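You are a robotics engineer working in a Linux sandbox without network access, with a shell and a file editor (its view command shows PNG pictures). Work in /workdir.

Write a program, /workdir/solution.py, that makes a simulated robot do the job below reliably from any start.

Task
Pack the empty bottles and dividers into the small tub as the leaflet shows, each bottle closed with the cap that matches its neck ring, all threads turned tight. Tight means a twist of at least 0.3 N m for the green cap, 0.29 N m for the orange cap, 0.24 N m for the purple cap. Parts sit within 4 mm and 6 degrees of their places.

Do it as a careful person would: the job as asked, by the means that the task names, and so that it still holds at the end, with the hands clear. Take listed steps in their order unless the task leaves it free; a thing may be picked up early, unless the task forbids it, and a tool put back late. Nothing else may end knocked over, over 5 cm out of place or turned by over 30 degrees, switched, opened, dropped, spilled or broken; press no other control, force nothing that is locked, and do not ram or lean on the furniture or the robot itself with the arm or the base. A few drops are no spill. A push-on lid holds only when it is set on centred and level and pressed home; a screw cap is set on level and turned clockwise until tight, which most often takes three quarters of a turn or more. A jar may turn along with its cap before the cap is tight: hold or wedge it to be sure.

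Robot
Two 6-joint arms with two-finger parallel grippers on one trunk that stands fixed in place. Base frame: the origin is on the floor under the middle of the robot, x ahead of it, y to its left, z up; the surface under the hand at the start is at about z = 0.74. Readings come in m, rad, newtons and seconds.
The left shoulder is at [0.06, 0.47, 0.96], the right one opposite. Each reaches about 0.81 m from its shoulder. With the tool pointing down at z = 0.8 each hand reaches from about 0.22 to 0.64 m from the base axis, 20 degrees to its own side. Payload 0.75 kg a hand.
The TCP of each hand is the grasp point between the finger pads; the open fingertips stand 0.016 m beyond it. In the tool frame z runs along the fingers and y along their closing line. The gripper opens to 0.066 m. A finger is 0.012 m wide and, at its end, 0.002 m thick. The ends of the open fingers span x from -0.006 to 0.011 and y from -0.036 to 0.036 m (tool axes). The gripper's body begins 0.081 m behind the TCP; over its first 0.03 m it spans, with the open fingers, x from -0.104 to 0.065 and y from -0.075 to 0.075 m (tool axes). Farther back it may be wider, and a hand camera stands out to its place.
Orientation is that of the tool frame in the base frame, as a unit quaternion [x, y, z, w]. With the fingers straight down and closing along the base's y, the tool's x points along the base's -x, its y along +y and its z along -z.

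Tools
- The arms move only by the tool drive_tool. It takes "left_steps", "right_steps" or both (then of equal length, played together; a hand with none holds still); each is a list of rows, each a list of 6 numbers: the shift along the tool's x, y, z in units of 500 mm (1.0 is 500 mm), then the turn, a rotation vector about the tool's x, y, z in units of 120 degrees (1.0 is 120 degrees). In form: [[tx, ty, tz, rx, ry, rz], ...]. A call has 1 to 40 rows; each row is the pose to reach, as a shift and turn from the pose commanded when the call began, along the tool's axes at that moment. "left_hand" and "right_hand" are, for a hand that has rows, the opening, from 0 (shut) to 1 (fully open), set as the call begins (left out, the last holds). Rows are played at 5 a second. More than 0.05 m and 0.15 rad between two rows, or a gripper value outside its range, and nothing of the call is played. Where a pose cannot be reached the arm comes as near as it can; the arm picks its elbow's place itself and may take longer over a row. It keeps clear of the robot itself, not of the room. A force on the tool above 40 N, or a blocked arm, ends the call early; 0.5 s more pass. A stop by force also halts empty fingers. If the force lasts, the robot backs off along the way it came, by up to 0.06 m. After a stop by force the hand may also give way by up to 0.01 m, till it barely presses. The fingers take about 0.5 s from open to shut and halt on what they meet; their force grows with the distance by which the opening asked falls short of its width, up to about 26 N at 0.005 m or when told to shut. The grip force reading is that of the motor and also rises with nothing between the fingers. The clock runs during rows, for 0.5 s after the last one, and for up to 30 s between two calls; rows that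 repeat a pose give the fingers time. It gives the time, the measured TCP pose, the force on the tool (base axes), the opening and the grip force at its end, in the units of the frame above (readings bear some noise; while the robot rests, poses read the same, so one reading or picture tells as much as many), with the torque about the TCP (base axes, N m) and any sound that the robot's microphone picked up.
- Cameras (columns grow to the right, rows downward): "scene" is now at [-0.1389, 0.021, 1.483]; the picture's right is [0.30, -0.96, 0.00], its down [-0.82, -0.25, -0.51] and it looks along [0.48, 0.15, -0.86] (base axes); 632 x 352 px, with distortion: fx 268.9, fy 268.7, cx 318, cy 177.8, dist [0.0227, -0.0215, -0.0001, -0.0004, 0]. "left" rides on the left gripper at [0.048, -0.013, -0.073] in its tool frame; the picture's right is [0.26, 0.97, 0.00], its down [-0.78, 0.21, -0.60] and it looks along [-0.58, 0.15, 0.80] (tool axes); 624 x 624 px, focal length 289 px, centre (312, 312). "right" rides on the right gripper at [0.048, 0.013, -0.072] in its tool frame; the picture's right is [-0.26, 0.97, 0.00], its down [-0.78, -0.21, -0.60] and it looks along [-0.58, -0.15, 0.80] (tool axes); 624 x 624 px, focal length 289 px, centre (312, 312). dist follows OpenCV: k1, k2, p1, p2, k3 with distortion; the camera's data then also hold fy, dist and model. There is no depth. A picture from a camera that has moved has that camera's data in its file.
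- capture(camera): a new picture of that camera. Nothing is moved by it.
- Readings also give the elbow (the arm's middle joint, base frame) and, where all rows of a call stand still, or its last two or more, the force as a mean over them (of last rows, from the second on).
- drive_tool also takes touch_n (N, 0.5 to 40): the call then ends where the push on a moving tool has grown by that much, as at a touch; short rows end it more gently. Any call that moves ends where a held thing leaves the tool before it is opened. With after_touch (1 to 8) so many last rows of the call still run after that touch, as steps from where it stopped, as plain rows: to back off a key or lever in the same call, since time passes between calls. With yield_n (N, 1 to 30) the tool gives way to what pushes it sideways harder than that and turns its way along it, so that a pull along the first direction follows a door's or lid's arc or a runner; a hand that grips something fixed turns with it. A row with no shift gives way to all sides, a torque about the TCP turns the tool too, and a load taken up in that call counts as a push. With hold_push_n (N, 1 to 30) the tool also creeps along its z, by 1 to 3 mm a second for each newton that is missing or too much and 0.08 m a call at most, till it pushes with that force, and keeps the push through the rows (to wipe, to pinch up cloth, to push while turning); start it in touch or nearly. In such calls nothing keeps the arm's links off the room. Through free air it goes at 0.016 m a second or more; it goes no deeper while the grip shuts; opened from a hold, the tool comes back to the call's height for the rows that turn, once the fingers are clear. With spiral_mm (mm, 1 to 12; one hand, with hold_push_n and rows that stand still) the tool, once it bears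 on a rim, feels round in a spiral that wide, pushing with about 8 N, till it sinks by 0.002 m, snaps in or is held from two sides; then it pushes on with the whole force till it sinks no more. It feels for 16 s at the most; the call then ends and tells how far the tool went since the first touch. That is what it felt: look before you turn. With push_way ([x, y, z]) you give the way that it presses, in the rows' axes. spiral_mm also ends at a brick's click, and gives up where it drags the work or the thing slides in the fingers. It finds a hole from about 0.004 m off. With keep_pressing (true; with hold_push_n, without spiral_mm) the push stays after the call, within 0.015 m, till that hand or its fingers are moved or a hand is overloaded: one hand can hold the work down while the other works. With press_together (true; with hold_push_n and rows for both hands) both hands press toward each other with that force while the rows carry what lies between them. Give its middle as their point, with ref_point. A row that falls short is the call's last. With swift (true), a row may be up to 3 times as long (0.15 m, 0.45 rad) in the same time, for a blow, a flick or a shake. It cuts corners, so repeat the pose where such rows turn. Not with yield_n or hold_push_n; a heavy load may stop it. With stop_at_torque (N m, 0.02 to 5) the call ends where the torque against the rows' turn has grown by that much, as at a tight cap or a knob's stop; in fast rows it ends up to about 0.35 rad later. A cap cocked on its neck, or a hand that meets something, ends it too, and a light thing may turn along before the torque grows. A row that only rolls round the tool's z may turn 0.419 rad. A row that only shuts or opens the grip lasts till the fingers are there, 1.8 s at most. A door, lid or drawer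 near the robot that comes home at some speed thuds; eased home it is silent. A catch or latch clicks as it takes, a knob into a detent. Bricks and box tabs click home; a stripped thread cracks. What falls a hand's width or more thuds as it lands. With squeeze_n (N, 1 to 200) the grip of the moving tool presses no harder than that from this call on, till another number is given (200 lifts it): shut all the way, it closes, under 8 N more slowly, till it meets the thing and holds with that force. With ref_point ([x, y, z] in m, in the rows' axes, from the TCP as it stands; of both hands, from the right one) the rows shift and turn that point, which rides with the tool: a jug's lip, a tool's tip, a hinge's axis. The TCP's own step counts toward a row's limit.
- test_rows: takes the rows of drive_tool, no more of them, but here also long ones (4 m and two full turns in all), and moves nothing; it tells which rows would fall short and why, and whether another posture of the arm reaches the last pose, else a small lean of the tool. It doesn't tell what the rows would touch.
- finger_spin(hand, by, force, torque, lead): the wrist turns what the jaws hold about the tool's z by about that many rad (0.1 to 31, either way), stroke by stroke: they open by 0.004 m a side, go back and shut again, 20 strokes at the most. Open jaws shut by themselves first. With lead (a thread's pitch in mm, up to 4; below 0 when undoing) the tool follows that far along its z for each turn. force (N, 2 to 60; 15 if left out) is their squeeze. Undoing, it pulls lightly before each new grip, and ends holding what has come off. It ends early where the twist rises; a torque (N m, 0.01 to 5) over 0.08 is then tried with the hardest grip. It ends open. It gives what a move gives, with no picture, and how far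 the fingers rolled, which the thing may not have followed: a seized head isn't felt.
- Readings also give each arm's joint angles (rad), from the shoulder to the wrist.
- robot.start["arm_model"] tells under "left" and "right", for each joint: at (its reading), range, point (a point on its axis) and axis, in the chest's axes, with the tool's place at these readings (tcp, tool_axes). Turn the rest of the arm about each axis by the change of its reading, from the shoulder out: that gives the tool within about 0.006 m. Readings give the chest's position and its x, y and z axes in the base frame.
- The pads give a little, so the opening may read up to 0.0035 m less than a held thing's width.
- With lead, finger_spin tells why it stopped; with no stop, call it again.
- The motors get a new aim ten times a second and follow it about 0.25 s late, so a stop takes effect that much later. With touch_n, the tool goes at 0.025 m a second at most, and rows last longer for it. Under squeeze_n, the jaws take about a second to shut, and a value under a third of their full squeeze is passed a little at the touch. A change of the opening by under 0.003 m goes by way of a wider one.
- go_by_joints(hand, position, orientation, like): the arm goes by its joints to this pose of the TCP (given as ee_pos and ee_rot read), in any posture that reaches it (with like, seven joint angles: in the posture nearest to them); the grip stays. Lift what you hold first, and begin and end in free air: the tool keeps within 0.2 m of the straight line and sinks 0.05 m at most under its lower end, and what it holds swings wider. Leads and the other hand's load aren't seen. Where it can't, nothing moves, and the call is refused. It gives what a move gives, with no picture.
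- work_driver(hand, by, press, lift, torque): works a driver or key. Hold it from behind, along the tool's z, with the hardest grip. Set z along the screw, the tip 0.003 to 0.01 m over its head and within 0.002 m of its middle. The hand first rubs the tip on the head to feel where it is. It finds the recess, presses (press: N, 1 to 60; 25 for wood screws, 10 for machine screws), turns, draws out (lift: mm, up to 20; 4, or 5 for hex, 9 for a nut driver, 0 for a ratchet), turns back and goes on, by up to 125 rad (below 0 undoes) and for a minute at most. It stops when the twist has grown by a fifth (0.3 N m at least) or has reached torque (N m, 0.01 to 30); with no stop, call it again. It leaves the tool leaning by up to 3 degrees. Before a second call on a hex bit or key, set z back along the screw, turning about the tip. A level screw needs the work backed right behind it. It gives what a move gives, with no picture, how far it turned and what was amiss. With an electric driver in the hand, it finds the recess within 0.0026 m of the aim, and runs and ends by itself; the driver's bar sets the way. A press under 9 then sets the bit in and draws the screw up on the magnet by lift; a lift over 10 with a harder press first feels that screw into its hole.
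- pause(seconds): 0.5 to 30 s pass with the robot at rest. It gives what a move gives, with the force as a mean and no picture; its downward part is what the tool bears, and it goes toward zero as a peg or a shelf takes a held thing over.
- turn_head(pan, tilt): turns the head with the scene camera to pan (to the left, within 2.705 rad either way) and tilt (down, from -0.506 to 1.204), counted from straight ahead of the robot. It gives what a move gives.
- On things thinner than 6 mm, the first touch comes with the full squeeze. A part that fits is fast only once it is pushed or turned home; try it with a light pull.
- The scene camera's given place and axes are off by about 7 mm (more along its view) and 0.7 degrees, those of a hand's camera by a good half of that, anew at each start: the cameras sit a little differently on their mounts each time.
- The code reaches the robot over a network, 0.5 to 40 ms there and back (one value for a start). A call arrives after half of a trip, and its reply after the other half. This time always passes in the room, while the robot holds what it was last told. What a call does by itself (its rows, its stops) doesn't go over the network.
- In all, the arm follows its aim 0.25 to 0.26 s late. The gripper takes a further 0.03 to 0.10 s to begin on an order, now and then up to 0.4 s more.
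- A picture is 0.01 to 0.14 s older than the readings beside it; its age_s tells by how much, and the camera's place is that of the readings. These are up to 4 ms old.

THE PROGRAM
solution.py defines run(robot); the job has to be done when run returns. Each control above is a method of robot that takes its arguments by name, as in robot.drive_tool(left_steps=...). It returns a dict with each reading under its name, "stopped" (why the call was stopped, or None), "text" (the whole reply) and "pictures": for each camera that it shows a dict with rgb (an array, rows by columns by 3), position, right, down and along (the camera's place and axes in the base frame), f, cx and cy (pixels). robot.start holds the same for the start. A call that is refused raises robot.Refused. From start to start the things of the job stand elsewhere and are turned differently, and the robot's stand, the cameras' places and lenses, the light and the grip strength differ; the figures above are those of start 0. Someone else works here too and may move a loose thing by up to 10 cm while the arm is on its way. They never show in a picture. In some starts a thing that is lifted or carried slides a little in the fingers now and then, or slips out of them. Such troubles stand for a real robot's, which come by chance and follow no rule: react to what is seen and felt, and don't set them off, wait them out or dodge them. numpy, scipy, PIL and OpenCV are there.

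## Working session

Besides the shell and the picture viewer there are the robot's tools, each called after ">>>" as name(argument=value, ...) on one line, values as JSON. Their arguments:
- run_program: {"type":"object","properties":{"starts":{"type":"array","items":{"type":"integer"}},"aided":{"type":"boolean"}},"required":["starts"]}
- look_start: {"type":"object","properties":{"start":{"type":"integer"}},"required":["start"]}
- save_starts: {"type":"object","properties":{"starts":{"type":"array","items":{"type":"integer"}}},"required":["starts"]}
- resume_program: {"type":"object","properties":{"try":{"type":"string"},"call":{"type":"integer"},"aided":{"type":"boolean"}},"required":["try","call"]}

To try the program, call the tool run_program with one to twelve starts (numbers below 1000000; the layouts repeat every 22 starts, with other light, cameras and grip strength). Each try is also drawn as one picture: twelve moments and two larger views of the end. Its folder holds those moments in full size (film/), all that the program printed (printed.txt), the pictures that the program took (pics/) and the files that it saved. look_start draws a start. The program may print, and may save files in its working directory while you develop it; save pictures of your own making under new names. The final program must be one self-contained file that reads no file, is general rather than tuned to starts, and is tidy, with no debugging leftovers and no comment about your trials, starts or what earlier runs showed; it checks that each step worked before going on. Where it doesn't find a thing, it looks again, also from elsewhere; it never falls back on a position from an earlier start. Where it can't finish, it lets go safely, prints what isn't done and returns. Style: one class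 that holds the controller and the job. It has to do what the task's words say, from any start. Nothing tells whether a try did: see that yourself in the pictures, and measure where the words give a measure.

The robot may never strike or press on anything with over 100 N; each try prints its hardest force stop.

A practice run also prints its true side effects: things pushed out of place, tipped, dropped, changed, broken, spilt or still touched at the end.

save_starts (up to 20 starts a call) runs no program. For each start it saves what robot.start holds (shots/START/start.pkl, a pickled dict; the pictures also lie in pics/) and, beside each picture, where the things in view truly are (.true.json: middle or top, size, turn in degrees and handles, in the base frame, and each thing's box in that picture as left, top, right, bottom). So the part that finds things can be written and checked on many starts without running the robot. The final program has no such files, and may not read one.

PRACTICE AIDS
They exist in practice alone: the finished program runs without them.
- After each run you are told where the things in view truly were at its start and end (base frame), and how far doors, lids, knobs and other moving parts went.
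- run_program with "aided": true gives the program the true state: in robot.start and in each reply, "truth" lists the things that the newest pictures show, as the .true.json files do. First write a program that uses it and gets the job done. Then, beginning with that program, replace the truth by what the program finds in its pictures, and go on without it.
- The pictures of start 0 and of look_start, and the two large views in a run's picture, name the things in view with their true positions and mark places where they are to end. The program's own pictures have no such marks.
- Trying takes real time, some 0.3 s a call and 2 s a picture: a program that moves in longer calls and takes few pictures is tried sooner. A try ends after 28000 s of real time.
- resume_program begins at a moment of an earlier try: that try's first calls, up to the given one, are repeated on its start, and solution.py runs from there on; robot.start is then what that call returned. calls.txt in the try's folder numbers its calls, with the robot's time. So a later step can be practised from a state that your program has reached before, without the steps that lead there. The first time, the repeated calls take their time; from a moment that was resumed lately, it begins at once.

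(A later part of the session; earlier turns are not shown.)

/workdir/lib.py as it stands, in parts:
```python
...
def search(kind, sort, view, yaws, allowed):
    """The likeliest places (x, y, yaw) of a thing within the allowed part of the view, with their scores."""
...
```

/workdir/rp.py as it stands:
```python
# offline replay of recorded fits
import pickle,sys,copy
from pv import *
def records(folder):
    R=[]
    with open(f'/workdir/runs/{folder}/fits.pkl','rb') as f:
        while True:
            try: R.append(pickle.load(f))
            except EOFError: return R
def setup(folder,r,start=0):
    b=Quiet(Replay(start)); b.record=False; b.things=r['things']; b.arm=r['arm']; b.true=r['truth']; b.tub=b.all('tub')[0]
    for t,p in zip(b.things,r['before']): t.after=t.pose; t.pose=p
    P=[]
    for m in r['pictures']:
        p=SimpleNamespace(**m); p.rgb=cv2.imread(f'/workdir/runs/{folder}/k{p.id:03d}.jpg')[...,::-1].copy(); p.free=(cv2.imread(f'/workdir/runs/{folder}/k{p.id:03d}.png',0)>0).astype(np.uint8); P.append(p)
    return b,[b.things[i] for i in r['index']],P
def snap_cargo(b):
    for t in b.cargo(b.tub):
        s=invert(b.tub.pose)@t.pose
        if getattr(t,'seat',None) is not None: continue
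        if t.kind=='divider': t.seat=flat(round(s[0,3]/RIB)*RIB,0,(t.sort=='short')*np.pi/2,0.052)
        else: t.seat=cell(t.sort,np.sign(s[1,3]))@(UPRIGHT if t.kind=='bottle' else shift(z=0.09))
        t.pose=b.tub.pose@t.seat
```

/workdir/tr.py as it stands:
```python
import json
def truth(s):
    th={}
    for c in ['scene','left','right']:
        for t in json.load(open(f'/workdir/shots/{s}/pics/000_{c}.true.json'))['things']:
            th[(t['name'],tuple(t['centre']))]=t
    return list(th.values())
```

```bash
cd /workdir && cat tg.py lg.sh v1.py; python3 tg.py '026_start[123]' | cut -c1-330
```

```text
import sys,re,glob
for f in sorted(glob.glob('runs/'+sys.argv[1]+'/out.txt')):
    print('==',f[5:-8]); line=''
    for l in open(f):
        w=l.split(); 
        if len(w)<3: continue
        y=re.search(r'yaw (\S+) (\S+) wrist (\S+)',l); y=y and [round(float(v)) if v!='None' else 0 for v in y.groups()]
        if w[2]=='hold': line+=f' {w[0]} H w{float(w[3])*1e3:.1f} z{float(w[-1])*1e3:.0f}'
        elif w[2:4]==['cap','down']: line+=f' down({y[0]},{y[1]})'
        elif w[2]=='stroke': line+=f' S{float(w[6]):.0f}{w[7][0]}({y[0]},{y[1]})'
        elif w[2]=='tighten': line+=f' {float(w[4])*100:.0f}/{y[0]-y[1]}'+(f'b{y[1]}' if y[1]!=lastb else '')
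        elif w[2]=='closed': print(w[4][:3],line); line=''
        elif w[2]=='!!' and 'torque grew' not in l: line+=' !!'+' '.join(w[3:16])
        if y: lastb=y[1]
    if line: print('...',line)
# lg.sh folder from to [exclude-regex]
awk -F'[][ ]' -v a=$2 -v b=$3 '$2>=a && $2<=b' runs/$1/out.txt | grep -v "^\[[0-9]* t=[0-9.]*\] \(${4:-lower\|candidate}\)" | sed -E 's/ t=[0-9.]+//; s/-?[0-9.]+e-[0-9]+/0/g; s/the commanded pose is now the measured one//; s/cap\/bottle yaw/yaws/' | cut -c1-${5:-190}
from rp import *
f=sys.argv[1]; ids=list(map(int,sys.argv[2].split(','))); cols=int(sys.argv[3]); z=float(sys.argv[4])
I=[cv2.convertScaleAbs(cv2.imread(f'runs/{f}/k{i:03d}.jpg')[::-1,::-1,::-1],alpha=1.2) for i in ids]
sheet(I,cols,z=z)
== 026_start1
gre  [522 H w23.0 z909 down(116,-37) S291T(-175,-37) S450F(26,-41) 3/67 20/67b-43 39/66b-45 55/65b-46
ora  [572 H w23.2 z909 down(98,-43) S293T(165,-43) S451F(7,-52) 22/58 37/59b-55 43/58b-57
pur  [621 H w23.8 z909 down(154,-56) down(154,-56) S297T(-143,-56) S443F(70,-50) 12/120 23/119b-52 31/119b-54 38/119b-57
gre  [725 H w22.5 z909 down(175,-55) S296T(-121,-55) S440F(95,-57) !!right stopped in row 2 (left hand): the held thing left the tool; -6/153 5/152b-59 6/152b-62 2/152b-65 4/152b-68 -2/152b-71 5/152b-74 4/152b-77 2/152b-80 1/152b-83 2/152b-86 3/152b-89 -1/152b-92 4/152b-95 4/152b-98 6/152b-101 4/152b-104 1/153b-108 -3/153b-111 2
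ora  [850 H w23.2 z908 down(123,-58) S296T(-173,-57) S453F(30,-75) 23/104 15/101 21/99b-76 27/97b-77 29/95b-78 27/94b-79 29/90 38/90b-81 35/90b-84 4/90b-89 1/90b-92 5/90b-95 18/90b-97 30/89b-99 !!right stopped in row 2 (left hand): the held thing left the tool; -2/92b-106 2/91b-108 2/91b-111 3/91b-114 1/91b-117 -4/91b-120
pur  [966 H w23.0 z910 down(133,-45) S290T(-157,-45) S458F(36,-62) 18/98b-63 26/97b-65 30/94 25/91 25/89b-66 34/88b-67 51/88b-70
== 026_start2
gre  [478 H w22.6 z908 down(-179,-77) down(-179,-77) down(-179,-77) [511 H w22.6 z908 down(-179,-77) down(-179,-77) down(-179,-77) [546 H w24.2 z907 down(-178,-79) down(-178,-78) down(-178,-78) [580 H w22.6 z906 down(-178,-78) S298T(-115,-78) S443F(101,-77) 11/178b-80 9/178b-83 -1/178b-86 13/178b-89 7/178b-92 -2/178b-95 10/179b-
ora  [673 H w22.9 z907 down(95,-63) S298T(157,-64) S441F(14,-66) -1/79 38/79b-67 48/78b-69
pur  [733 H w23.1 z908 down(75,-66) S292T(143,-66) S460F(-26,-78) 7/51 23/51b-80 35/51b-83 44/51b-85
gre  [826 H w23.4 z907 down(79,-63) down(79,-63) down(79,-63) [862 H w23.1 z908 down(79,-62) S292T(146,-62) S441F(-2,-77) 18/74b-78 23/72 34/69 36/67b-79 33/65b-80 42/65b-82
ora  [934 H w24.4 z906 down(63,-55) down(63,-55) down(64,-55) [968 H w23.1 z908 down(64,-58) down(63,-58) down(64,-58) [1008 H w23.7 z907 down(64,-56) down(64,-56) S298T(126,-56) S454F(-30,-69) 25/38 27/35 36/32 44/30
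pur  [1097 H w22.9 z909 down(88,-91) S298T(146,-91) S452F(-9,-94) 26/84 54/84b-95
== 026_start3
gre  !!left stopped in row 30 (left hand): the held thing left the tool; [511 H w23.3 z909 down(-41,106) down(-41,106) S297T(22,107) S438F(-119,109) 17/-228 33/-229b107 42/-228b104
ora  [573 H w24.4 z907 down(-28,94) down(-28,94) down(-28,94) [605 H w24.4 z908 down(-28,97) S297T(35,97) S455F(-123,90) 6/-213b89 7/-212b86 20/-212b83 26/-213b81 !!left stopped in row 1 (right hand): the held thing left the tool; -2/-213b78 5/-214b76 2/-213b72 2/-214b70 5/-214b67 3/-214b64 1/-213b60 6/-214b58 7/-214b55 4/-214b5
pur  [713 H w22.9 z910 down(163,91) down(162,91) down(163,91) S297T(-134,91) S460F(63,80) 25/-18 45/-19b79
gre  [818 H w24.4 z908 down(-63,131) down(-63,131) down(-63,131) [856 H w23.3 z908 down(-63,132) down(-63,132) down(-63,132) [887 H w24.1 z908 down(-63,132) down(-63,132) down(-63,132) [922 H w24.4 z908 down(-63,131) S297T(0,131) S447F(-149,118) 25/-268 35/-269b116 30/-272 26/-273b114 27/-274b113 39/-276b111 36/-277b110 43/-280
ora  [1010 H w22.9 z908 down(-76,76) S297T(-13,76) S449F(-165,69) 8/-235 37/-235b68
pur  [1093 H w22.9 z911 down(-60,74) down(-60,74) down(-60,74) S297T(3,73) S414F(-114,72) 12/-188 17/-191 18/-194 20/-197 25/-199 40/-202
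```

```bash
cd /workdir && grep -h -c . runs/026_*/out.txt | tr '\n' ' '; echo; grep -E "lost|!!" runs/026_*/out.txt | grep -v "torque" | cut -c1-230 | sed 's/runs\/026_//; s/\/out.txt//' | head -60
```

```text
453 415 436 343 279 277 393 504 546 346 229 383 
start1:[745 t=1279.0] !! right stopped in row 2 (left hand): the held thing left the tool; the commanded pose is now the measured one [close_bottles close_bottle tighten roll play]
start1:[896 t=1487.3] !! right stopped in row 2 (left hand): the held thing left the tool; the commanded pose is now the measured one [close_bottles close_bottle tighten roll play]
start11:[742 t=1266.4] !! right stopped in row 1 (left hand): the held thing left the tool; the commanded pose is now the measured one [do_job close_bottles close_bottle tighten play]
start11:[858 t=1441.3] !! right stopped in row 2 (left hand): the held thing left the tool; the commanded pose is now the measured one [close_bottles close_bottle tighten roll play]
start13:[570 t=951.1] !! left None heard: thud [close_bottle screw regrip grip play]
start13:[597 t=995.0] lost cap 0 0.03
start13:[597 t=995.0] find again cap green lost
start15:[778 t=1229.9] !! left None heard: crack [close_bottle screw regrip grip play]
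start3:[143 t=272.4] !! left stopped in row 30 (left hand): the held thing left the tool; the commanded pose is now the measured one [pack bring_tub drag_tub follow play]
start3:[638 t=1058.5] !! left stopped in row 1 (right hand): the held thing left the tool; the commanded pose is now the measured one [do_job close_bottles close_bottle tighten play]
```

```bash
cd /workdir && echo ==13; bash lg.sh 026_start13 487 600 "lower\|candidate\|route" 230 | head -60
```

```text
==13
[487] spot tub small k111 0.8464 [0.00877 -0.2952 0 0 0 2.703] | err [2.124 2.437 0] tilt 0 yaw 0.7522
[487] sits bottle purple k111 0.8314 [0.07129 -0.7278 -1.997] | err [0.1566 2.397 -1.997] tilt 0 in tub [64.8 -32.0 96.0] true [63.5 -31.9 98.0]
[487] checkpoint bottles call 487 cpu 47.31 wall 13:33:38
[490] spot cap green k112 0.8889 [-0.9555 0.4351 0 0 0 0] | err [-2.136 2.431 0] tilt 0
[495] take left cap green width 0.03 miss [-2.8 0.2 -0.5 -0.8 7.4 1.8]
[502] spot bottle green k114 0.7453 [0.0 3.9 0.3 0.0 -0.0 0.0] | err [0.6006 2.651 0] tilt 0 in tub [-61.7 30.9 98.0] true [-63.6 29.7 98.0]
[507] hold 0.023 [-0.6 0.9 -2.8 -6.6 1.6 -1.0] 0.9964 0.01363 0.9078
[509] spot bottle green k116 0.75 [0 -0.811 0.8828 0 0 0] | err [2.379 -0.5269 -1] tilt 1 in tub [-62.0 32.1 98.0] true [-60.9 28.7 99.0]
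[509] held cap green k116 0 0 [0.8421 0.75] [-1.5 0.1 1.5 1.2 13.7 0.0] | err [-0.2 4.5 -1.7] tilt 0 in tub [-63.1 33.7 252.8] true [-66.5 33.9 254.5]
[514] cap hover cap green k116 [-0.3 0.1 2.0 1.2 18.0 0.0] | err [-0.4 5.0 -1.6] tilt 0 in tub [-63.3 32.1 207.9] true [-67.0 32.5 209.5]
[515] cap down cap green k116 [-2.5 1.1 -5.5 11.7 16.1 -3.5] yaws 22.0 50.0 wrist -151 | err [0.3 4.2 -2.0] tilt 1 in tub [-65.1 32.1 197.5] true [-67.9 32.1 199.5]
[518] spot bottle green k118 0.7398 [0 -0.7984 -0.636 0 0 0] | err [2.566 -0.8229 0] tilt 1 in tub [-63.2 31.9 98.0] true [-61.9 28.3 98.0]
[518] held cap green k118 0 0 [0.7667 0.7348] [1.9 -0.6 -1.1 -3.3 -60.3 -0.1] | err [1.1 3.4 -0.4] tilt 2 in tub [-60.9 32.7 241.1] true [-62.6 32.3 241.5]
[518] held cap green k118 0.1 0 [0.7857 0.7348] [1.4 -0.9 -1.7 1.9 7.0 -0.4] | err [1.65 3.055 0.1006] tilt 2 in tub [-61.5 32.8 241.6] true [-62.6 32.3 241.5]
[518] held cap green k118 -0.1 0 [0.7667 0.7348] [2.0 -0.2 -0.7 -1.5 -85.5 -0.0] | err [0.7 3.5 -0.9] tilt 2 in tub [-60.4 32.7 240.6] true [-62.6 32.3 241.5]
[518] held cap green k118 0 0.008 [0.7667 0.7348] [1.3 -0.2 -0.8 0.8 -34.3 -0.1] | err [0.7 3.5 -0.8] tilt 2 in tub [-60.4 32.8 240.7] true [-62.6 32.3 241.5]
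[518] held cap green k118 0.22 0 [0.8077 0.757] [-0.8 -1.1 -3.2 -3.0 177.2 0.3] | err [1.839 2.655 1.809] tilt 2 in tub [-61.8 33.1 243.3] true [-62.6 32.3 241.5]
[520] cap hover cap green k118 [-0.7 -1.0 -1.2 -1.8 195.2 0.2] | err [1.935 3.058 1.79] tilt 12 in tub [-62.2 31.4 205.3] true [-63.1 31.0 203.5]
[521] cap down cap green k118 [-2.0 0.7 -5.3 5.8 16.5 -3.2] yaws 22.0 51.0 wrist -153 | err [2.026 2.989 0.7806] tilt 17 in tub [-64.6 31.5 197.3] true [-65.3 31.1 196.5]
[524] spot bottle green k120 0.7312 [0 -0.9795 0.06391 0 0 0] | err [2.382 -1.027 0] tilt 0 in tub [-63.1 32.2 98.0] true [-61.9 28.3 98.0]
[524] held cap green k120 0 0 [0.75 0.7628] [-1.9 -0.1 3.9 -11.9 -119.6 2.6] | err [0.9 6.2 -2.1] tilt 19 in tub [-58.7 28.4 236.4] true [-61.8 30.5 238.5]
[524] held cap green k120 0.1 0 [0.8 0.7775] [-2.9 -1.1 1.3 -13.8 52.7 3.5] | err [2.2 5.0 0.6] tilt 19 in tub [-60.4 28.9 239.1] true [-61.8 30.5 238.5]
[528] cap hover cap green k120 [-3.7 -2.2 0.1 -15.9 247.9 2.4] | err [2.1 5.5 0.6] tilt 22 in tub [-62.6 31.8 206.1] true [-64.3 33.8 205.5]
[529] cap down cap green k120 [-2.2 0.9 -4.5 10.0 17.5 -4.8] yaws 22.0 51.0 wrist -154 | err [1.8 5.2 -0.0] tilt 21 in tub [-65.7 31.9 196.5] true [-67.4 33.5 196.5]
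[535] spot bottle green k122 0.6578 [0 -2.383 0.8016 0 0 0] | err [3.2 -3.2 -0.0] tilt 0 in tub [-64.7 33.8 98.0] true [-61.9 28.3 98.0]
[539] hold 0.0224 [0.3 0.6 -2.8 -6.2 3.7 -2.5] 0.1116 0.01139 0.9078
[542] spot bottle green k124 0.73 [0 2.645 -2.147 0 0 0] | err [2.35 0.2302 -1] tilt 0 in tub [-63.5 30.6 98.0] true [-62.8 27.9 99.0]
[542] held cap green k124 0 0 [0.8421 0.716] [0.1 1.4 1.0 3.8 -46.5 -0.3] | err [1.7 4.7 -0.1] tilt 22 in tub [-63.4 34.5 250.4] true [-65.1 35.6 250.5]
[547] cap hover cap green k124 [-3.6 -0.8 0.9 -12.2 201.4 2.2] | err [1.6 5.2 -0.7] tilt 19 in tub [-64.1 31.5 204.8] true [-66.5 33.9 205.5]
[548] cap down cap green k124 [-0.7 2.2 -4.9 9.7 9.5 -0.2] yaws 7.0 53.0 wrist -140 | err [1.2 4.9 -0.7] tilt 19 in tub [-65.2 32.4 196.8] true [-67.8 34.4 197.5]
[551] spot bottle green k126 0.7 [0 -3.095 0.863 0 0 0] | err [2.612 -2.794 0] tilt 0 in tub [-65.8 32.9 98.0] true [-64.1 28.4 98.0]
[551] held cap green k126 0 0 [0.7419 0.7157] [0.3 -0.6 1.4 -15.0 -46.9 3.7] | err [1.0 5.9 -1.7] tilt 19 in tub [-65.2 30.2 237.8] true [-68.4 33.1 239.5]
[551] held cap green k126 0.1 0 [0.8667 0.745] [-0.3 -1.3 0.2 -14.7 27.7 4.8] | err [1.7 5.3 -0.8] tilt 19 in tub [-66.0 30.6 238.7] true [-68.4 33.1 239.5]
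[556] cap hover cap green k126 [-3.9 -2.1 1.3 -27.3 229.1 5.7] | err [2.5 5.4 -0.3] tilt 21 in tub [-64.7 33.2 206.2] true [-66.4 36.1 206.5]
[557] cap down cap green k126 [-1.1 1.1 -3.0 4.7 13.3 -4.5] yaws 7.0 53.0 wrist -141 | err [2.4 4.7 -0.5] tilt 21 in tub [-66.8 33.1 195.0] true [-68.3 35.3 195.5]
[561] regrip 0.0297 [0.396 0.1281 0.9464]
[564] stroke cap green k126 297.7 True [0.4155 0.1519 0.9495] yaws 80.0 55.0 wrist 154 | err [1.965 2.298 -2.997] tilt 36 in tub [-75.8 4.6 196.5] true [-59.3 4.1 199.5]
[570] !! left None heard: thud [close_bottle screw regrip grip play]
[570] regrip 0 [0.4167 0.1535 0.9483]
[573] stroke cap green k126 594.9 True [0.4162 0.1521 0.9485] yaws -88.0 55.0 wrist 154 | err [139.3 450.0 188.0] tilt 0 in tub [-76.2 4.7 195.5] true [-109.5 476.7 7.5]
[579] regrip 0 [0.4134 0.1512 0.947]
[582] stroke cap green k126 891.6 True [0.4161 0.1516 0.9472] yaws -88.0 55.0 wrist 154 | err [139.2 449.6 186.7] tilt 0 in tub [-76.3 5.2 194.2] true [-117.8 474.7 7.5]
[588] regrip 0 [0.414 0.1514 0.947]
[591] stroke cap green k126 1188 True [0.4174 0.1508 0.9474] yaws -88.0 55.0 wrist 154 | err [140.6 448.7 186.9] tilt 0 in tub [-77.9 5.4 194.4] true [-117.5 473.8 7.5]
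[597] lost cap 0 0.03
[597] find again cap green lost
```

```bash
cd /workdir && echo ==15; bash lg.sh 026_start15 735 800 "lower\|candidate\|route\|spot" 230 | head -50; echo ==12; grep -n "green" runs/026_start12/out.txt | tail -22 | cut -c1-210
```

```text
==15
[747] hold 0.023 [-11.2 2.1 -4.7 -14.0 -18.7 22.6] 1.07 0.01075 0.9097
[750] held cap purple k153 0 0 [0.6667 0.6737] [-3.0 0.6 5.9 -3.4 8.2 0.2] | err [-4.1 4.0 -4.0] tilt 26 in tub [61.0 25.1 244.5] true [67.9 29.6 248.5]
[750] held cap purple k153 0.1 0 [0.6364 0.6887] [-4.0 0.8 5.4 5.7 91.9 -0.8] | err [-4.2 4.1 -3.3] tilt 26 in tub [61.2 25.0 245.2] true [67.9 29.6 248.5]
[750] held cap purple k153 -0.1 0 [0.7 0.6887] [-2.5 0.5 6.5 -1.0 -97.4 0.0] | err [-4.0 4.5 -4.5] tilt 26 in tub [61.1 24.6 244.0] true [67.9 29.6 248.5]
[750] held cap purple k153 0 0.008 [0.625 0.6887] [-3.8 0.6 7.0 -4.4 -10.1 0.4] | err [-4.1 5.1 -5.0] tilt 26 in tub [61.5 24.1 243.5] true [67.9 29.6 248.5]
[750] held cap purple k153 0.22 0 [0.6667 0.6887] [-4.2 0.6 4.1 3.4 187.8 -0.6] | err [-4.0 3.5 -2.0] tilt 26 in tub [60.8 25.5 246.5] true [67.9 29.6 248.5]
[750] held cap purple k153 -0.22 0 [0.8421 0.6833] [0.3 0.4 4.9 -5.6 -238.9 -0.1] | err [-3.9 2.8 -3.0] tilt 26 in tub [60.4 26.1 245.5] true [67.9 29.6 248.5]
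[755] cap hover cap purple k153 [1.0 0.8 0.8 -7.6 -155.9 -0.3] | err [-3.9 1.6 -3.1] tilt 12 in tub [54.5 27.0 206.4] true [62.5 29.6 209.5]
[756] cap down cap purple k153 [-2.6 2.2 -2.5 10.9 10.7 3.2] yaws 145.0 84.0 wrist -136 | err [-3.3 2.4 -3.0] tilt 12 in tub [50.4 27.6 194.5] true [58.6 31.2 197.5]
[760] regrip 0.0322 [0.2807 0.1813 0.9464]
[763] stroke cap purple k153 297 True [0.2832 0.1818 0.9461] yaws -162.0 84.0 wrist 154 | err [-1.655 0.7625 -0.385] tilt 26 in tub [48.1 26.2 193.1] true [60.2 29.7 193.5]
[769] regrip 0.0315 [0.2833 0.1818 0.9454]
[772] stroke cap purple k153 594 True [0.2868 0.1837 0.9451] yaws -99.0 84.0 wrist 154 | err [-1.158 0.6201 -1.448] tilt 21 in tub [45.6 23.1 192.1] true [59.6 26.1 193.5]
[778] !! left None heard: crack [close_bottle screw regrip grip play]
[778] regrip 0.0203 [0.2855 0.1831 0.9456]
[779] !! left stopped in row 2 (left hand): the torque grew by the amount asked;  [close_bottles close_bottle screw roll play]
[779] stroke cap purple k153 599.5 False [0.2853 0.183 0.9455] yaws -38.0 70.0 wrist -138 | err [154.2 26.0 91.0] tilt 180 in tub [46.8 24.3 192.5] true [195.0 110.1 101.5]
[781] tighten 0.15 0.08 -0.03 yaws -38.0 69.0 wrist -137
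[783] tighten 0.2 0.18 -0.1 yaws -38.0 68.0 wrist -134
[785] tighten 0.33 0.24 -0.16 yaws -38.0 67.0 wrist -131
[787] tighten 0.32 0.28 -0.16 yaws -38.0 65.0 wrist -128
[789] tighten 0.42 0.29 -0.22 yaws -38.0 64.0 wrist -126
[793] closed cap purple k153 0.305 | err [134.1 25.8 87.5] tilt 180 in tub [65.2 32.6 188.0] true [195.0 110.1 100.5]
[793] checkpoint cap0purple call 793 cpu 54.17 wall 13:51:56
[799] station [0.3527 0.1861 2.772] [0.34 0.19 2.74] 0.216 3.11
==12
238:[559 t=978.1] closed cap green k122 0.385 | err [-7.3 6.7 -0.5] tilt 0 in tub [-65.2 32.6 188.0] true [-60.7 28.5 188.5]
239:[559 t=978.1] checkpoint cap0green call 559 cpu 49.46 wall 13:37:35
297:[705 t=1221.1] aside cap green [0.3246 0.2694 0] [0.289 -0.035 1.571] 5.928
298:[709 t=1229.8] spot cap green k140 0.8889 [-0.4007 0.3474 0 0 0 0] | err [-2.8 3.8 0.0] tilt 0
299:[718 t=1243.0] take left cap green width 0 miss [-6.8 -2.8 -0.5 -0.4 7.3 -16.2]
300:[720 t=1246.5] aside cap green [0.3242 0.2698 0] [0.289 -0.035 1.571] 5.586
301:[722 t=1248.1] spot cap green k141 0.1852 [1.9 -6.8 0.0 0.0 0.0 0.0] | err [23.1 -11.0 -9.0] tilt 90
302:[722 t=1248.1] find again cap green table
303:[730 t=1261.6] spot cap green k144 0.2267 [-8.8 4.9 0.0 0.0 0.0 0.0] | err [12.4 0.7 -9.0] tilt 90
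304:[730 t=1261.6] candidate cap green [0.3032 0.2758 0] 0 0.4
305:[783 t=1358.2] candidate cap green [0.301 0.276 0] 0 0.581
306:[783 t=1358.2] candidate cap green [0.496 -0.081 0] 0 0.025
307:[783 t=1358.2] candidate cap green [0.514 -0.156 0] 0 0
308:[783 t=1358.2] aside cap green [0.2975 0.2721 0] [0.289 -0.035 1.571] 5.949
309:[785 t=1362.5] spot cap green k167 0.3333 [4.0 1.4 0.0 0.0 0.0 0.0] | err [-1.5 -0.5 -9.0] tilt 90
310:[785 t=1362.5] find again cap green table
311:[792 t=1375.7] spot cap green k170 0.4133 [-0.01286 -1.277 0 0 0 0] | err [-5.5 -3.2 -9.0] tilt 90
312:[792 t=1375.7] candidate cap green [0.3005 0.2721 0] 0 0.4667
313:[845 t=1472.3] candidate cap green [0.301 0.276 0] 0 0.5534
314:[845 t=1472.3] candidate cap green [0.496 -0.081 0] 0 0
315:[845 t=1472.3] candidate cap green [0.586 -0.12 0] 0 0.01942
342:RuntimeError: the green cap is nowhere to be seen
```

```bash
cd /workdir && cat src/c_pictures.py
```

```text
# ---- Pictures ----
TINTS = {  # hue and its spread in degrees, and the saturation that counts in full
    'green': (76, 16, 0.3), 'orange': (17, 13, 0.35), 'purple': (276, 22, 0.22), 'blue': (227, 15, 0.35),
    'lime': (110, 65, 0.12), 'peach': (10, 42, 0.16), 'cherry': (325, 28, 0.1)}
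LABELS = {'green': ('lime', -0.046, 0.027), 'orange': ('peach', -0.05, 0.026), 'purple': ('cherry', -0.018, 0.034)}
SURVEY = np.array([  # the left tool's place, yaw, pitch and roll for pictures of the whole table in many postures
    [0.49, 0.38, 0.98, -80, 60, 170], [0.31, 0.22, 1.08, -80, 50, 170], [0.45, 0.48, 1.02, -20, 50, 135],
    [0.33, 0.06, 1.02, -10, 20, -90], [0.54, 0.26, 1.06, -80, 40, -135], [0.25, 0.24, 1.00, -90, -30, 0],
    [0.36, 0.30, 1.02, 0, 0, 0], [0.47, 0.26, 1.00, 80, 30, 170], [0.41, 0.20, 1.02, 80, 30, -170],
    [0.34, 0.02, 0.98, 30, 70, -135], [0.46, 0.38, 1.02, 90, -10, 135]])
FINGERTIP = np.array([[8.6, 32.5, 16], [-1.4, 32.5, 16], [-11, 34.7, -15], [15.3, 45, -15]]) / 1000  # corners, when open
SURE = {'tub': 0.4, 'divider': 0.6, 'cap': 0.7, 'bottle': 0.52}  # the share of its edges by which a thing is known
STEP = 0.0005
ACROSS = STEP * np.arange(-36, 37)  # where a picture is sampled across an edge


def camera_pose(picture):
    pose = shift(*picture['position'])
    pose[:3, :3] = Rotation.from_matrix(np.array([picture[key] for key in ('right', 'down', 'along')]).T).as_matrix()
    return pose


def unit(vectors):
    return vectors / np.maximum(norm(vectors, axis=-1, keepdims=True), 1e-9)


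def project(picture, points):
    local = (points - picture.pose[:3, 3]) @ picture.pose[:3, :3]
    return local[..., :2] / np.maximum(local[..., 2:], 1e-3) * picture.focal + picture.centre


def sample(image, pixels):
    """The image at pixels (rows x columns x 2), zero outside of it."""
    return cv2.remap(image, np.clip(pixels, -9, 9999).astype(np.float32), None, cv2.INTER_LINEAR)


def free_of_fingers(picture, lens, opening):
    """A mask of the picture, zero where the hand's own fingers are."""
    view, free = SimpleNamespace(pose=lens, focal=picture.focal, centre=picture.centre), np.zeros(picture.rgb.shape[:2], np.uint8)
    free[2:-2, 2:-2] = 1
    finger = np.vstack([hand_balls(opening)[:45, :3], [0.028, opening / 2 + 0.045, -0.04]])
    for side in (1, -1):
        pixels = project(view, finger[finger[:, 2] > -0.06] * [1, side, 1])
        cv2.fillConvexPoly(free, cv2.convexHull(np.clip(pixels, -9999, 9999).astype(np.int32)), 0)
    return cv2.erode(free, np.ones((9, 9)))


def colours_at(picture, points):
    return sample(picture.rgb, project(picture, points)).astype(np.float32) * picture.gain


def chroma(colours):
    """Hue and saturation as one complex number."""
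    red, green, blue = np.moveaxis(colours, -1, 0)
    return (red - (green + blue) / 2 + 0.866j * (green - blue)) / ((red + green + blue) / 3 + 10)


def tint(chromas, name):
    """How much of the named colour there is, from 0 to 1."""
    hue, spread, full = TINTS[name]
    strength = abs(chromas) + 1e-6
    off = (1 - (chromas * complex(np.exp(-1j * rad(hue)))).real / strength) / float(1 - np.cos(rad(spread)))
    return np.minimum(strength / full, 1) * np.exp(-np.minimum(off * off, 20))


def hidden(eye, points, solids):
    """Which of the points lie behind one of the solids, taken as boxes."""
    behind = np.zeros(len(points), bool)
    for to_local, half, radius in solids:
        start, size = carry(to_local, eye[None]), half + [0.9 * radius, 0.9 * radius, 0]
        ends = (np.array([-size, size])[:, None] - start) / (carry(to_local, points) - start + 1e-9)
        behind |= np.maximum(ends.min(0).max(1), 0) < np.minimum(ends.max(0).min(1), 0.985)
    return behind


def cap_place(picture, ray):
    """Where a cap lies that is seen along this ray (in the camera's frame)."""
    way = picture.pose[:3, :3] @ ray
    return picture.pose[:3, 3] + way * (picture.pose[2, 3] - TABLE - CAP_HEIGHT / 2) / max(-way[2], 0.01)


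def cap_blobs(picture):
    """Colour and ray of all that looks like a cap on the table."""
    colours = cv2.blur(picture.rgb, (3, 3)).astype(np.float32) * picture.gain
    chromas, blobs = chroma(colours), []
    for colour in COLUMNS:
        mask = cv2.morphologyEx((tint(chromas, colour) > 0.55).astype(np.uint8), cv2.MORPH_OPEN, np.ones((3, 3)))
        count, labels, stats, centres = cv2.connectedComponentsWithStats(mask)
        for k in np.flatnonzero(stats[1:, 4] > 120) + 1:
            ray = unit(np.r_[(centres[k] - picture.centre) / picture.focal, 1])
            way, distance = picture.pose[:3, :3] @ ray, norm(cap_place(picture, ray) - picture.pose[:3, 3])
            area = CAP_RADIUS * (-np.pi * CAP_RADIUS * way[2] + 2 * CAP_HEIGHT * norm(way[:2]))
            if distance > 0.6 or not 0.7 < stats[k, 4] * ray[2] ** 3 * (distance / picture.focal) ** 2 / area < 1.35:
                continue
            blob = (labels == k).astype(np.uint8)
            around = (cv2.dilate(blob, np.ones((13, 13))) > cv2.dilate(blob, np.ones((7, 7))))
            if picture.free[around].all() and np.percentile(abs(chromas[around]), 80) < 0.16:
                blobs.append((colour, ray))
    return blobs


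# ---- Outlines ----
def lathe(*profile):
    """Points on circles round the x axis, each given by its x and its radius."""
    angle = np.arange(24) * np.pi / 12
    return np.vstack([np.c_[0 * angle + x, radius * np.cos(angle), radius * np.sin(angle)] for x, radius in profile])


def corners(*half):
    return np.array(list(itertools.product((-1, 1), repeat=3))) * half


def parts_of(thing):
    """What shows of a thing: points, colour, and the width of the band through them (0 for their convex hull)."""
    if thing.kind == 'tub':
        bend = [np.array([x, y]) * (0.094, 0.0615) + 0.006 * np.array([np.cos(angle), np.sin(angle)])
                for quarter, (x, y) in enumerate(((1, 1), (-1, 1), (-1, -1), (1, -1)))
                for angle in (quarter + np.array([0, 0.5, 1])) * np.pi / 2]
        return [(np.c_[bend, np.full(12, 0.088)], None, 0.006)]
    if thing.kind == 'fingers':
        return [(FINGERTIP * [1, side, 1], None, 0) for side in (1, -1)]
    if thing.kind == 'divider':
        return [(corners(DIVIDER_LENGTH[thing.sort] / 2, 0.002, DIVIDER_HEIGHT / 2), 'blue', 0)]
    if thing.kind == 'cap':
        return [(lathe((-CAP_HEIGHT / 2, CAP_RADIUS), (CAP_HEIGHT / 2, CAP_RADIUS))[:, ::-1], thing.sort, 0)]
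    _, low, high = LABELS[thing.sort]
    body = lathe((-0.094, 0.022), (-0.088, 0.027), (0.032, 0.027), (0.045, 0.0245), (0.056, 0.02), (0.065, 0.014))
    neck = [(lathe((0.0805, 0.0135)), thing.sort, 0.003), (lathe((0.082, 0.0125), (0.094, 0.0125)), None, 0)]
    return neck if thing.place == 'tub' else neck + [(body, None, 0), (lathe((low, 0.0273), (high, 0.0273)), None, 0)]


def outline(vertices, eye, band):
    """Points along a band or round a hull as seen from the eye, the way along it and the way out across it."""
    middle = vertices.mean(0)
    if not band:
        local = carry(rod(eye, middle, 0)[0], vertices)
        depth = local[:, 2:] + norm(middle - eye) / 2
        vertices = vertices[cv2.convexHull((local[:, :2] / np.maximum(depth, 0.005)).astype(np.float32), returnPoints=False)[:, 0]]
    sides = np.roll(vertices, -1, 0) - vertices
    ends = np.cumsum(norm(sides, axis=1))
    places = np.linspace(0, ends[-1], int(np.clip(ends[-1] / 0.006, 24, 90)), endpoint=False) + 0.001
    k = np.searchsorted(ends, places)
    along = unit(sides[k])
    points = vertices[k] + sides[k] - (ends[k] - places)[:, None] * along
    out = unit(np.cross(along, points - eye))
    return points, along, out * np.sign(((points - middle) * out).sum(1))[:, None]


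def edge_strength(colours, colour, width):
    """For rows of colours across an edge or a band: how much each sample looks like it, from 0 to 1."""
    def at(values, offset, blur):
        values = ndimage.gaussian_filter1d(values, blur / STEP, axis=1, mode='nearest')
        return values[:, np.clip(np.arange(len(ACROSS)) + round(offset / STEP), 0, len(ACROSS) - 1)]

    light = np.log(colours + 25)
    if width:
        amount = tint(chroma(colours), colour) if colour else 5 * light.mean(-1)
        middle, (inner, outer) = at(amount, 0, width / 4), (at(amount, side * 0.9 * width, width / 4) for side in (-1, 1))
        rise = np.maximum(middle - (inner + outer) / 2 - 0.25 * abs(inner - outer), 0)
        return rise / (rise + 0.4)
    step = norm(at(light, STEP, STEP) - at(light, -STEP, STEP), axis=-1)
    step /= step + 0.15
    if colour is None:
        return 0.6 * step
    amount = tint(chroma(colours), colour)
    return step * np.clip(1.5 * at(amount, -0.0015, STEP) - at(amount, 0.0015, STEP), 0, 1)


def trace_edges(part, thing, picture, solids):
    """Samples the picture across the edges that it should show of a thing itself or of a part that sits in it."""
    eye, found = (invert(part.pose) @ picture.pose)[:3, 3], []
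    for vertices, colour, width in parts_of(part):
        if colour is None and part is not thing:
            continue
        points, along, out = outline(vertices, eye, width)
        world = carry(part.pose, points)
        seen = sample(picture.free, project(picture, world[None]))[0] > 0
        if colour and width:  # the far side of a ring is behind the neck
            seen &= (unit(points * [0, 1, 1]) * unit((eye - points) * [0, 1, 1])).sum(1) > -0.35
        seen[seen] = ~hidden(picture.pose[:3, 3], world[seen], solids + picture.other_arm)
        if seen.any():
            rows = carry(part.pose, points[seen, None] + ACROSS[:, None] * out[seen, None])
            colours = sum(colours_at(picture, rows + offset * (along[seen] @ part.pose[:3, :3].T)[:, None])
                          for offset in (-0.001, 0, 0.001)) / 3
            strength = edge_strength(colours, colour, width) * sample(picture.free, project(picture, rows))
            found.append((points[seen], out[seen], strength, np.full(seen.sum(), colour is not None)))
    if not found:
        return None
    points, out, strength, tinted = map(np.concatenate, zip(*found))
    seat = invert(thing.pose) @ part.pose
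    return SimpleNamespace(thing=thing, picture=picture, points=carry(seat, points), out=out @ seat[:3, :3].T,
                           strength=strength, tinted=tinted, play=0 if part is thing else PLAY[part.kind])


def best_shift(traces, spread, random):
    """The move of the thing, within about this spread, that lays its edges on the strongest ones in the pictures."""
    slopes = np.vstack([np.c_[trace.out, np.cross(trace.points, trace.out)] for trace in traces]) * spread / STEP
    strength = np.vstack([ndimage.uniform_filter1d(trace.strength, 1 + 2 * round(trace.play / STEP))
                          * (1 + 300 * trace.play) for trace in traces])
    leaders, scatter, rows = np.zeros((1, 6)), 1.0, np.arange(len(slopes))
    for blur, count in ((4, 900), (3, 400), (2, 300), (1.5, 200)):
        table = np.pad(ndimage.gaussian_filter1d(strength, blur, axis=1, mode='constant'), ((0, 0), (1, 1)))
        moves = np.vstack([leaders, leaders[random.integers(len(leaders), size=count)] + random.normal(0, scatter, (count, 6))])
        moves *= np.asarray(spread) > 0
        columns = np.clip(moves @ slopes.T + len(ACROSS) / 2 + 1, 0, len(ACROSS) + 1).astype(int)
        score = table[rows, columns].mean(1) * np.exp(-0.012 * (moves ** 2).sum(1))
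        leaders, scatter = moves[np.argsort(-score)[:10]], scatter * 0.4
    return twist(leaders[0] * spread)


def sight_of(trace, reach):
    """Takes the strongest edge near each of the traced points as seen."""
    strength = trace.strength
    k = np.clip((strength * np.exp(-0.5 * (ACROSS / (reach + trace.play)) ** 2)).argmax(1), 2, len(ACROSS) - 3)
    rows = np.arange(len(k))
    k += np.array([strength[rows, k + j] for j in (-1, 0, 1)]).argmax(0) - 1
    before, peak, after = (strength[rows, k + j] for j in (-1, 0, 1))
    offset = ACROSS[k] + STEP * np.clip(0.5 * (after - before) / np.maximum(2 * peak - before - after, 1e-6), -0.5, 0.5)
    to_camera = invert(trace.picture.pose) @ trace.thing.pose
    rays, out = unit(carry(to_camera, trace.points + offset[:, None] * trace.out)), trace.out @ to_camera[:3, :3].T
    trace.planes = unit(out - (out * rays).sum(1, keepdims=True) * rays)
    trace.weights = np.where(peak > 0.15, peak, 0) / (1 + (trace.play / 0.0007) ** 2)
    trace.match = (peak > 0.2) & (abs(offset) < 0.0015 + trace.play)
    trace.offset = offset  #dev
    return trace


def quality(sights):
    """The share of a thing's edges that were found; the coloured ones count as much as all the others."""
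    if not sights:
        return 0.0
    match, tinted, out = (np.concatenate([getattr(sight, key) for sight in sights]) for key in ('match', 'tinted', 'out'))
    if sights[0].thing.kind == 'tub':  # edges along it and across it must both show, and so must the necks in it
        weights = out.T[:2, None] ** 2 * np.array([tinted, ~tinted])
        necks = np.concatenate([np.ones(6)] + [sight.match for sight in sights if sight.play == PLAY['bottle']])
        return float(min(*(weights @ match / (weights.sum(-1) + 3)).max(1), necks.mean()))
    counts = np.array([tinted.sum(), (~tinted).sum()])
    return float(np.average([match[tinted].sum(), match[~tinted].sum()] / (counts + 3), weights=np.minimum(counts, 12)))
```

```bash
cd /workdir && cat > ins.py <<'EOF'
import sys,re,glob,numpy as np
# per inserted thing: number of hovers, est-true (tub frame) at the last hover, blocked lowers
for f in sorted(glob.glob('runs/'+sys.argv[1]+'/out.txt')):
    out=[];n=0;blocked=0;last=None
    for l in open(f):
        w=l.split()
        if len(w)<4: continue
        if w[2]=='hover':
            n+=1; m=re.search(r'in tub \[(.*?)\] true \[(.*?)\]',l)
            if m: last=np.array(m[1].split(),float)-np.array(m[2].split(),float); tilt=re.search(r'tilt (\d+)',l)[1]; kind=w[3][0]+w[4][0]
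        if w[2]=='lower' and n and float(re.search(r'\[(.*?)\]',l[l.index('lower'):])[1].split()[2])<-4.5: blocked+=1
        if w[2]=='sits' and n:
            out.append(f'{kind}{n}{"!"*blocked}({last[0]:.0f},{last[1]:.0f},t{tilt})'); n=blocked=0
    if n: out.append(f'{kind}{n}{"!"*blocked} FAIL')
    print(f[9:-8],' '.join(out))
EOF
python3 ins.py '026_*'; cat rp.py
```

```text
start1 dl2(1,1,t1) ds2(0,-1,t0) ds2(-0,0,t0) bg2(-1,1,t1) bg2(-0,-1,t0) bo2(-0,1,t0) bo2(1,-0,t1) bp2(0,0,t0) bp2(0,-1,t1)
start10 dl2(-2,0,t1) ds2(0,-0,t0) ds2(0,2,t0) bg2(1,-2,t1) bg2(0,1,t0) bo3(4,-1,t2) bo2(1,2,t1) bp5(1,-1,t1) bp2(0,2,t1)
start11 dl2(2,-1,t0) ds2(-0,-1,t0) ds2(-0,-0,t0) bg2(-0,1,t0) bg2(0,-1,t1) bo2(1,2,t1) bo2(1,-2,t1) bp2(2,1,t1) bp2(0,-2,t0)
start12 dl2(0,-2,t0) ds2(0,-0,t0) ds2(-0,0,t0) bg2(-0,1,t1) bg2(-1,-0,t0) bo2(0,2,t0) bo2(0,-1,t1) bp2(1,3,t1) bp2(1,-1,t0)
start13 dl2(-0,-0,t0) ds2(-0,-0,t1) ds2(1,0,t0) bg2(-0,2,t0) bg2(0,-2,t1) bo2(1,0,t0) bo2(0,0,t1) bp2(0,2,t0) bp2(1,-2,t1)
start14 dl2(-1,0,t0) ds2(-0,1,t1) ds2(-1,-0,t0) bg2(-1,-1,t2) bg2(-0,-1,t0) bo2(2,0,t1) bo2(1,-2,t0) bp2(1,0,t0) bp2(0,-2,t0)
start15 dl2(-0,-0,t1) ds2(1,-0,t1) ds2(0,-1,t0) bg2(-0,3,t1) bg2(0,-1,t1) bo2(0,1,t1) bo2(2,-0,t1) bp2(1,2,t0) bp2(1,-1,t1)
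start2 dl2(0,-1,t0) ds2(-1,-1,t0) ds2(-1,-0,t0) bg2(1,0,t0) bg2(-0,-3,t1) bo2(2,0,t0) bo2(1,-2,t0) bp2(2,1,t0) bp2(0,-1,t0)
start3 dl2(0,0,t1) ds2(-1,-0,t0) ds2(0,-0,t1) bg2(-0,0,t1) bg2(-2,2,t1) bo2(1,-0,t0) bo2(0,2,t0) bp2(2,-2,t0) bp2(2,2,t0)
start6 dl2(-0,1,t1) ds2(0,0,t1) ds2(-0,-1,t0) bg2(-1,2,t1) bg2(-1,0,t0) bo2(0,2,t0) bo2(1,0,t0) bp2(2,-1,t2) bp2(1,-1,t1)
start7 dl2(1,1,t2) ds2(0,0,t1) ds2(2,-0,t1) bg2(0,0,t1) bg2(1,-2,t0) bo2(2,-2,t1) bo9!! FAIL
start8 dl2(1,0,t0) ds2(1,-0,t0) ds2(-1,-0,t0) bg2(0,-1,t1) bg2(-1,0,t0) bo2(0,-1,t1) bo2(-0,1,t0) bp2(2,-1,t0) bp2(0,2,t0)
# offline replay of recorded fits
import pickle,sys,copy
from pv import *
def records(folder):
    R=[]
    with open(f'/workdir/runs/{folder}/fits.pkl','rb') as f:
        while True:
            try: R.append(pickle.load(f))
            except EOFError: return R
def setup(folder,r,start=0):
    b=Quiet(Replay(start)); b.record=False; b.things=r['things']; b.arm=r['arm']; b.true=r['truth']; b.tub=b.all('tub')[0]
    for t,p in zip(b.things,r['before']): t.after=t.pose; t.pose=p
    P=[]
    for m in r['pictures']:
        p=SimpleNamespace(**m); p.rgb=cv2.imread(f'/workdir/runs/{folder}/k{p.id:03d}.jpg')[...,::-1].copy(); p.free=(cv2.imread(f'/workdir/runs/{folder}/k{p.id:03d}.png',0)>0).astype(np.uint8); P.append(p)
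    return b,[b.things[i] for i in r['index']],P
def snap_cargo(b):
    for t in b.cargo(b.tub):
        s=invert(b.tub.pose)@t.pose
        if getattr(t,'seat',None) is not None: continue
        if t.kind=='divider': t.seat=flat(round(s[0,3]/RIB)*RIB,0,(t.sort=='short')*np.pi/2,0.052)
        else: t.seat=cell(t.sort,np.sign(s[1,3]))@(UPRIGHT if t.kind=='bottle' else shift(z=0.09))
        t.pose=b.tub.pose@t.seat
```

```bash
cd /workdir && n=$(grep -n "take.*bottle orange" runs/026_start7/out.txt | tail -1 | cut -d: -f1); tail -n +$n runs/026_start7/out.txt | grep -v "spot\|candidate" | head -42 | sed -E 's/ t=[0-9.]+//' | cut -c1-220
```

```text
[358] take left bottle orange width 0.0207 miss [-0.3 0.1 -1.6 -0.8 3.7 2.6]
[364] held bottle orange k94 0 0 [0.7732 0.4603] [-2.4 -0.9 -1.8 2.6 -21.2 7.0] | err [4.6 1.1 -2.6] tilt 1 in tub [1.8 -108.9 223.4] true [-2.1 -109.1 226.0]
[365] hover bottle orange k94 0.07945 [-0.7 -0.2 -0.9 0.1 2.9 -5.4] | err [4.3 2.0 -3.1] tilt 1 in tub [-0.3 -33.0 208.9] true [-3.6 -32.6 212.0]
[367] held bottle orange k96 0 0 [0.7308 0.4808] [-1.5 1.0 2.1 4.9 -34.3 13.6] | err [4.1 3.5 -5.1] tilt 1 in tub [-0.3 -34.9 206.9] true [-3.6 -32.6 212.0]
[368] hover bottle orange k96 0.005882 [-0.2 -0.1 -1.3 -2.0 3.3 2.6] | err [4.8 2.4 -4.7] tilt 3 in tub [0.1 -32.5 209.3] true [-2.2 -30.8 214.0]
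[369] lower 0.08 [-1.3 1.7 -5.3 10.6 3.3 -6.8]
[372] held bottle orange k98 0 0 [0.7815 0.5] [-0.2 0.2 0.2 2.4 -26.8 5.9] | err [4.1 4.0 -5.6] tilt 4 in tub [0.3 -34.0 218.4] true [-3.1 -31.2 224.0]
[373] hover bottle orange k98 0.01087 [0.01231 -0.01295 -1.275 1.542 2.759 -2.858] | err [4.5 4.7 -5.7] tilt 4 in tub [0.3 -32.6 209.3] true [-3.0 -29.0 215.0]
[375] held bottle orange k100 0 0 [0.7502 0.5094] [-0.5 -0.1 1.5 -0.1 -28.8 -3.6] | err [4.0 5.8 -6.6] tilt 4 in tub [1.4 -33.6 208.4] true [-3.0 -29.0 215.0]
[376] hover bottle orange k100 0.004248 [0.5 0.8 -1.6 3.5 0.0 -0.2] | err [4.3 4.9 -6.4] tilt 6 in tub [0.3 -32.0 209.6] true [-3.5 -28.1 216.0]
[377] lower 0.08 [-1.0 2.9 -7.7 15.0 2.4 -5.8]
[380] held bottle orange k102 0 0 [0.752 0.5306] [-0.0 -0.0 -0.2 1.2 -39.2 0.8] | err [3.2 8.0 -6.8] tilt 6 in tub [1.4 -33.8 219.2] true [-4.8 -27.6 226.0]
[381] hover bottle orange k102 0.01194 [0.2 0.2 -2.0 1.2 4.4 -2.2] | err [3.4 8.2 -7.0] tilt 8 in tub [0.5 -32.2 210.0] true [-5.6 -25.8 217.0]
[383] held bottle orange k104 0 0 [0.7002 0.4717] [-2.6 0.1 3.7 2.9 -61.5 7.0] | err [3.3 10.8 -10.2] tilt 8 in tub [1.5 -34.8 206.8] true [-5.6 -25.8 217.0]
[385] hover bottle orange k104 0.008431 [0.2075 -0.5155 -0.008862 1.922 2.045 -0.7585] | err [3.3 9.8 -10.0] tilt 11 in tub [0.7 -33.1 208.0] true [-6.0 -24.9 218.0]
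[387] held bottle orange k106 0 0 [0.7346 0.44] [0.6 0.2 0.7 2.8 -48.1 9.3] | err [3.1 13.6 -9.6] tilt 11 in tub [2.7 -36.9 208.4] true [-6.0 -24.9 218.0]
[389] hover bottle orange k106 0.009452 [0.3 -0.6 1.4 0.8 -3.9 -4.0] | err [2.8 12.2 -10.4] tilt 14 in tub [0.2 -33.2 206.6] true [-8.8 -26.2 217.0]
[391] held bottle orange k108 0 0 [0.7138 0.4038] [-0.8 -0.2 0.4 2.7 -37.5 12.2] | err [3.2 15.6 -11.4] tilt 14 in tub [-0.1 -39.2 205.6] true [-8.8 -26.2 217.0]
[393] hover bottle orange k108 0.01027 [-0.2 0.6 -0.4 5.2 3.6 -3.4] | err [3.2 14.5 -12.6] tilt 16 in tub [0.1 -32.5 208.4] true [-9.7 -26.6 221.0]
[395] held bottle orange k110 0 0 [0.7381 0.4423] [-2.1 0.3 2.2 5.9 -97.1 11.8] | err [2.0 21.5 -15.0] tilt 16 in tub [2.5 -44.0 206.0] true [-9.7 -26.6 221.0]
[397] hover bottle orange k110 0.02019 [-0.7 -0.0 -0.5 2.4 4.9 -3.4] | err [2.8 20.3 -16.5] tilt 21 in tub [-0.2 -32.9 208.5] true [-13.1 -19.3 225.0]
[399] Traceback (most recent call last):
  File "solution.py", line 1961, in run
    self.do_job()
    ~~~~~~~~~~~^^
  File "solution.py", line 1931, in do_job
    self.pack_bottles()
    ~~~~~~~~~~~~~~~~~^^
  File "solution.py", line 1708, in pack_bottles
    self.pack(bottle, lambda: self.pick_up_bottle(bottle), (0.11, 0.08, 0.05, 0.025, 0.001), 0.0015)
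    ~~~~~~~~~^^^^^^^^^^^^^^^^^^^^^^^^^^^^^^^^^^^^^^^^^^^^^^^^^^^^^^^^^^^^^^^^^^^^^^^^^^^^^^^^^^^^^^^
  File "solution.py", line 1483, in pack
    if plan and self.insert(plan, heights, tolerance):
                ~~~~~~~~~~~^^^^^^^^^^^^^^^^^^^^^^^^^^
  File "solution.py", line 1449, in insert
    raise RuntimeError('the %s %s does not go into the tub' % (thing.sort, thing.kind))
RuntimeError: the orange bottle does not go into the tub

[408] cpu 44.88
```

```bash
cd /workdir && cat v2.py v3.py pv.py | head -90
```

```text
from rp import *
# v2.py folder id,id,.. kind cols zoom : draws the final outlines of the last fit that used each picture
f=sys.argv[1]; ids=list(map(int,sys.argv[2].split(','))); kind=sys.argv[3]; cols=int(sys.argv[4]); w=int(sys.argv[5]); I=[]
R=records(f)
for i in ids:
    r=[r for r in R if i in [p['id'] for p in r['pictures']] and any(r['things'][k].kind==kind for k in r['index'])][-1]
    b,T,P=setup(f,r); T=[t for t in T if t.kind==kind]; p=[p for p in P if p.id==i][0]
    for t in b.things: t.pose=t.after
    S=b.sights(T,[p],0.0012); t=T[0]
    c=project(p,mouth(t)-0.012*Z if kind=='bottle' else t.pose[:3,3]); x0,y0=np.clip(c-w/2,0,624-w).astype(int)
    I.append(draw(p,S,520/w,(x0,y0,w))[::-1,::-1][:519,:519])
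sheet(I,cols)
from rp import *
# v3.py kind cols w folder:id ... : refits and draws
kind=sys.argv[1]; cols=int(sys.argv[2]); w=int(sys.argv[3]); I=[]
for a in sys.argv[4:]:
    f,i=a.split(':'); i=int(i); f=f.replace('s','_start'); R=records(f)
    r=[r for r in R if i in [p['id'] for p in r['pictures']] and r['things'][r['index'][0]].kind==kind][-1]
    b,T,P=setup(f,r); snap_cargo(b); p=[p for p in P if p.id==i][0]; sp={id(t):s for t,s in zip(T,r['spreads'])}
    q=b.fit(T,P,lambda x:sp.get(id(x),np.zeros(6))); t=T[0]; print(a,q)
    c=project(p,mouth(t)-0.012*Z if kind=='bottle' and w<300 else t.pose[:3,3]+0.08*Z*(kind=='tub')); x0,y0=np.clip(c-w/2,0,624-w).astype(int)
    I.append(draw(p,b.last_sights,520/w,(x0,y0,w))[::-1,::-1][:519,:519])
sheet(I,cols)
# offline helpers for the perception
import pickle,glob,sys,json
from lib import *
from tr import truth
STARTS=[0,1,2,3,4,5,6,7,9,14,17,18]
def load(s):
    D=pickle.load(open(glob.glob(f'/workdir/runs/02[45]_start{s}/survey.pkl')[0],'rb'))
    for d in D: d['pic']['rgb']=cv2.imdecode(d['pic']['rgb'],1)
    return D
def true_things(s): return [SimpleNamespace(kind=k,sort=so,pose=p,place='table') for k,so,p in map(from_truth,truth(s))]
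def sheet(I,cols,out='v/a.png',z=1):
    I=list(I)
    while len(I)%cols: I.append(I[0]*0)
    im=np.vstack([np.hstack(I[i:i+cols]) for i in range(0,len(I),cols)])
    cv2.imwrite(out,cv2.resize(im,None,fx=z,fy=z,interpolation=cv2.INTER_AREA)[...,::-1])
class Replay:
    Refused=Exception
    def __init__(r,s): r.start=pickle.load(open(f'/workdir/shots/{s}/start.pkl','rb'))
    def capture(r,camera): return dict(pictures={camera:r.pic})
class Quiet(Dev):
    record=False
    def note(self,*a):
        if self.verbose: print(*a)
    verbose=False
def survey_of(s):
    b=Quiet(Replay(s)); P=[]
    for d in load(s)[1:]:
        b.state=d['state']; b.robot.pic=d['pic']; P.append(b.snap(d['cam']))
    return b,P
def calibrated(s):
    b,P=survey_of(s); A=pickle.load(open(f'v/cal{s}.pkl','rb'))
    for h in SIDE: b.arm[h].offset=A[h].offset; b.arm[h].mount=A[h].mount; b.arm[h].seat=A[h].seat; b.arm[h].gain[:]=A[h].gain
    for p in P: p.pose=b.camera(p)
    return b,P
def draw(p,sights,z=1,box=None):
    im=cv2.convertScaleAbs(p.rgb,alpha=1.4); x0,y0,w=box or (0,0,624)
    im=cv2.resize(im[y0:y0+w,x0:x0+w],None,fx=z,fy=z,interpolation=cv2.INTER_CUBIC)
    for x in sights:
        if x.picture is p:
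            for u,m in zip(project(p,carry(x.thing.pose,x.points)),x.match): cv2.circle(im,(((u-[x0,y0]+0.5)*z-0.5)*8).astype(int),8,(255,255,0) if m else (255,0,0),-1,cv2.LINE_AA,3)
    return im
```

```bash
cd /workdir && python3 v2.py 026_start7 95,96,99,100 bottle 2 624
```

```text
(no output)
```

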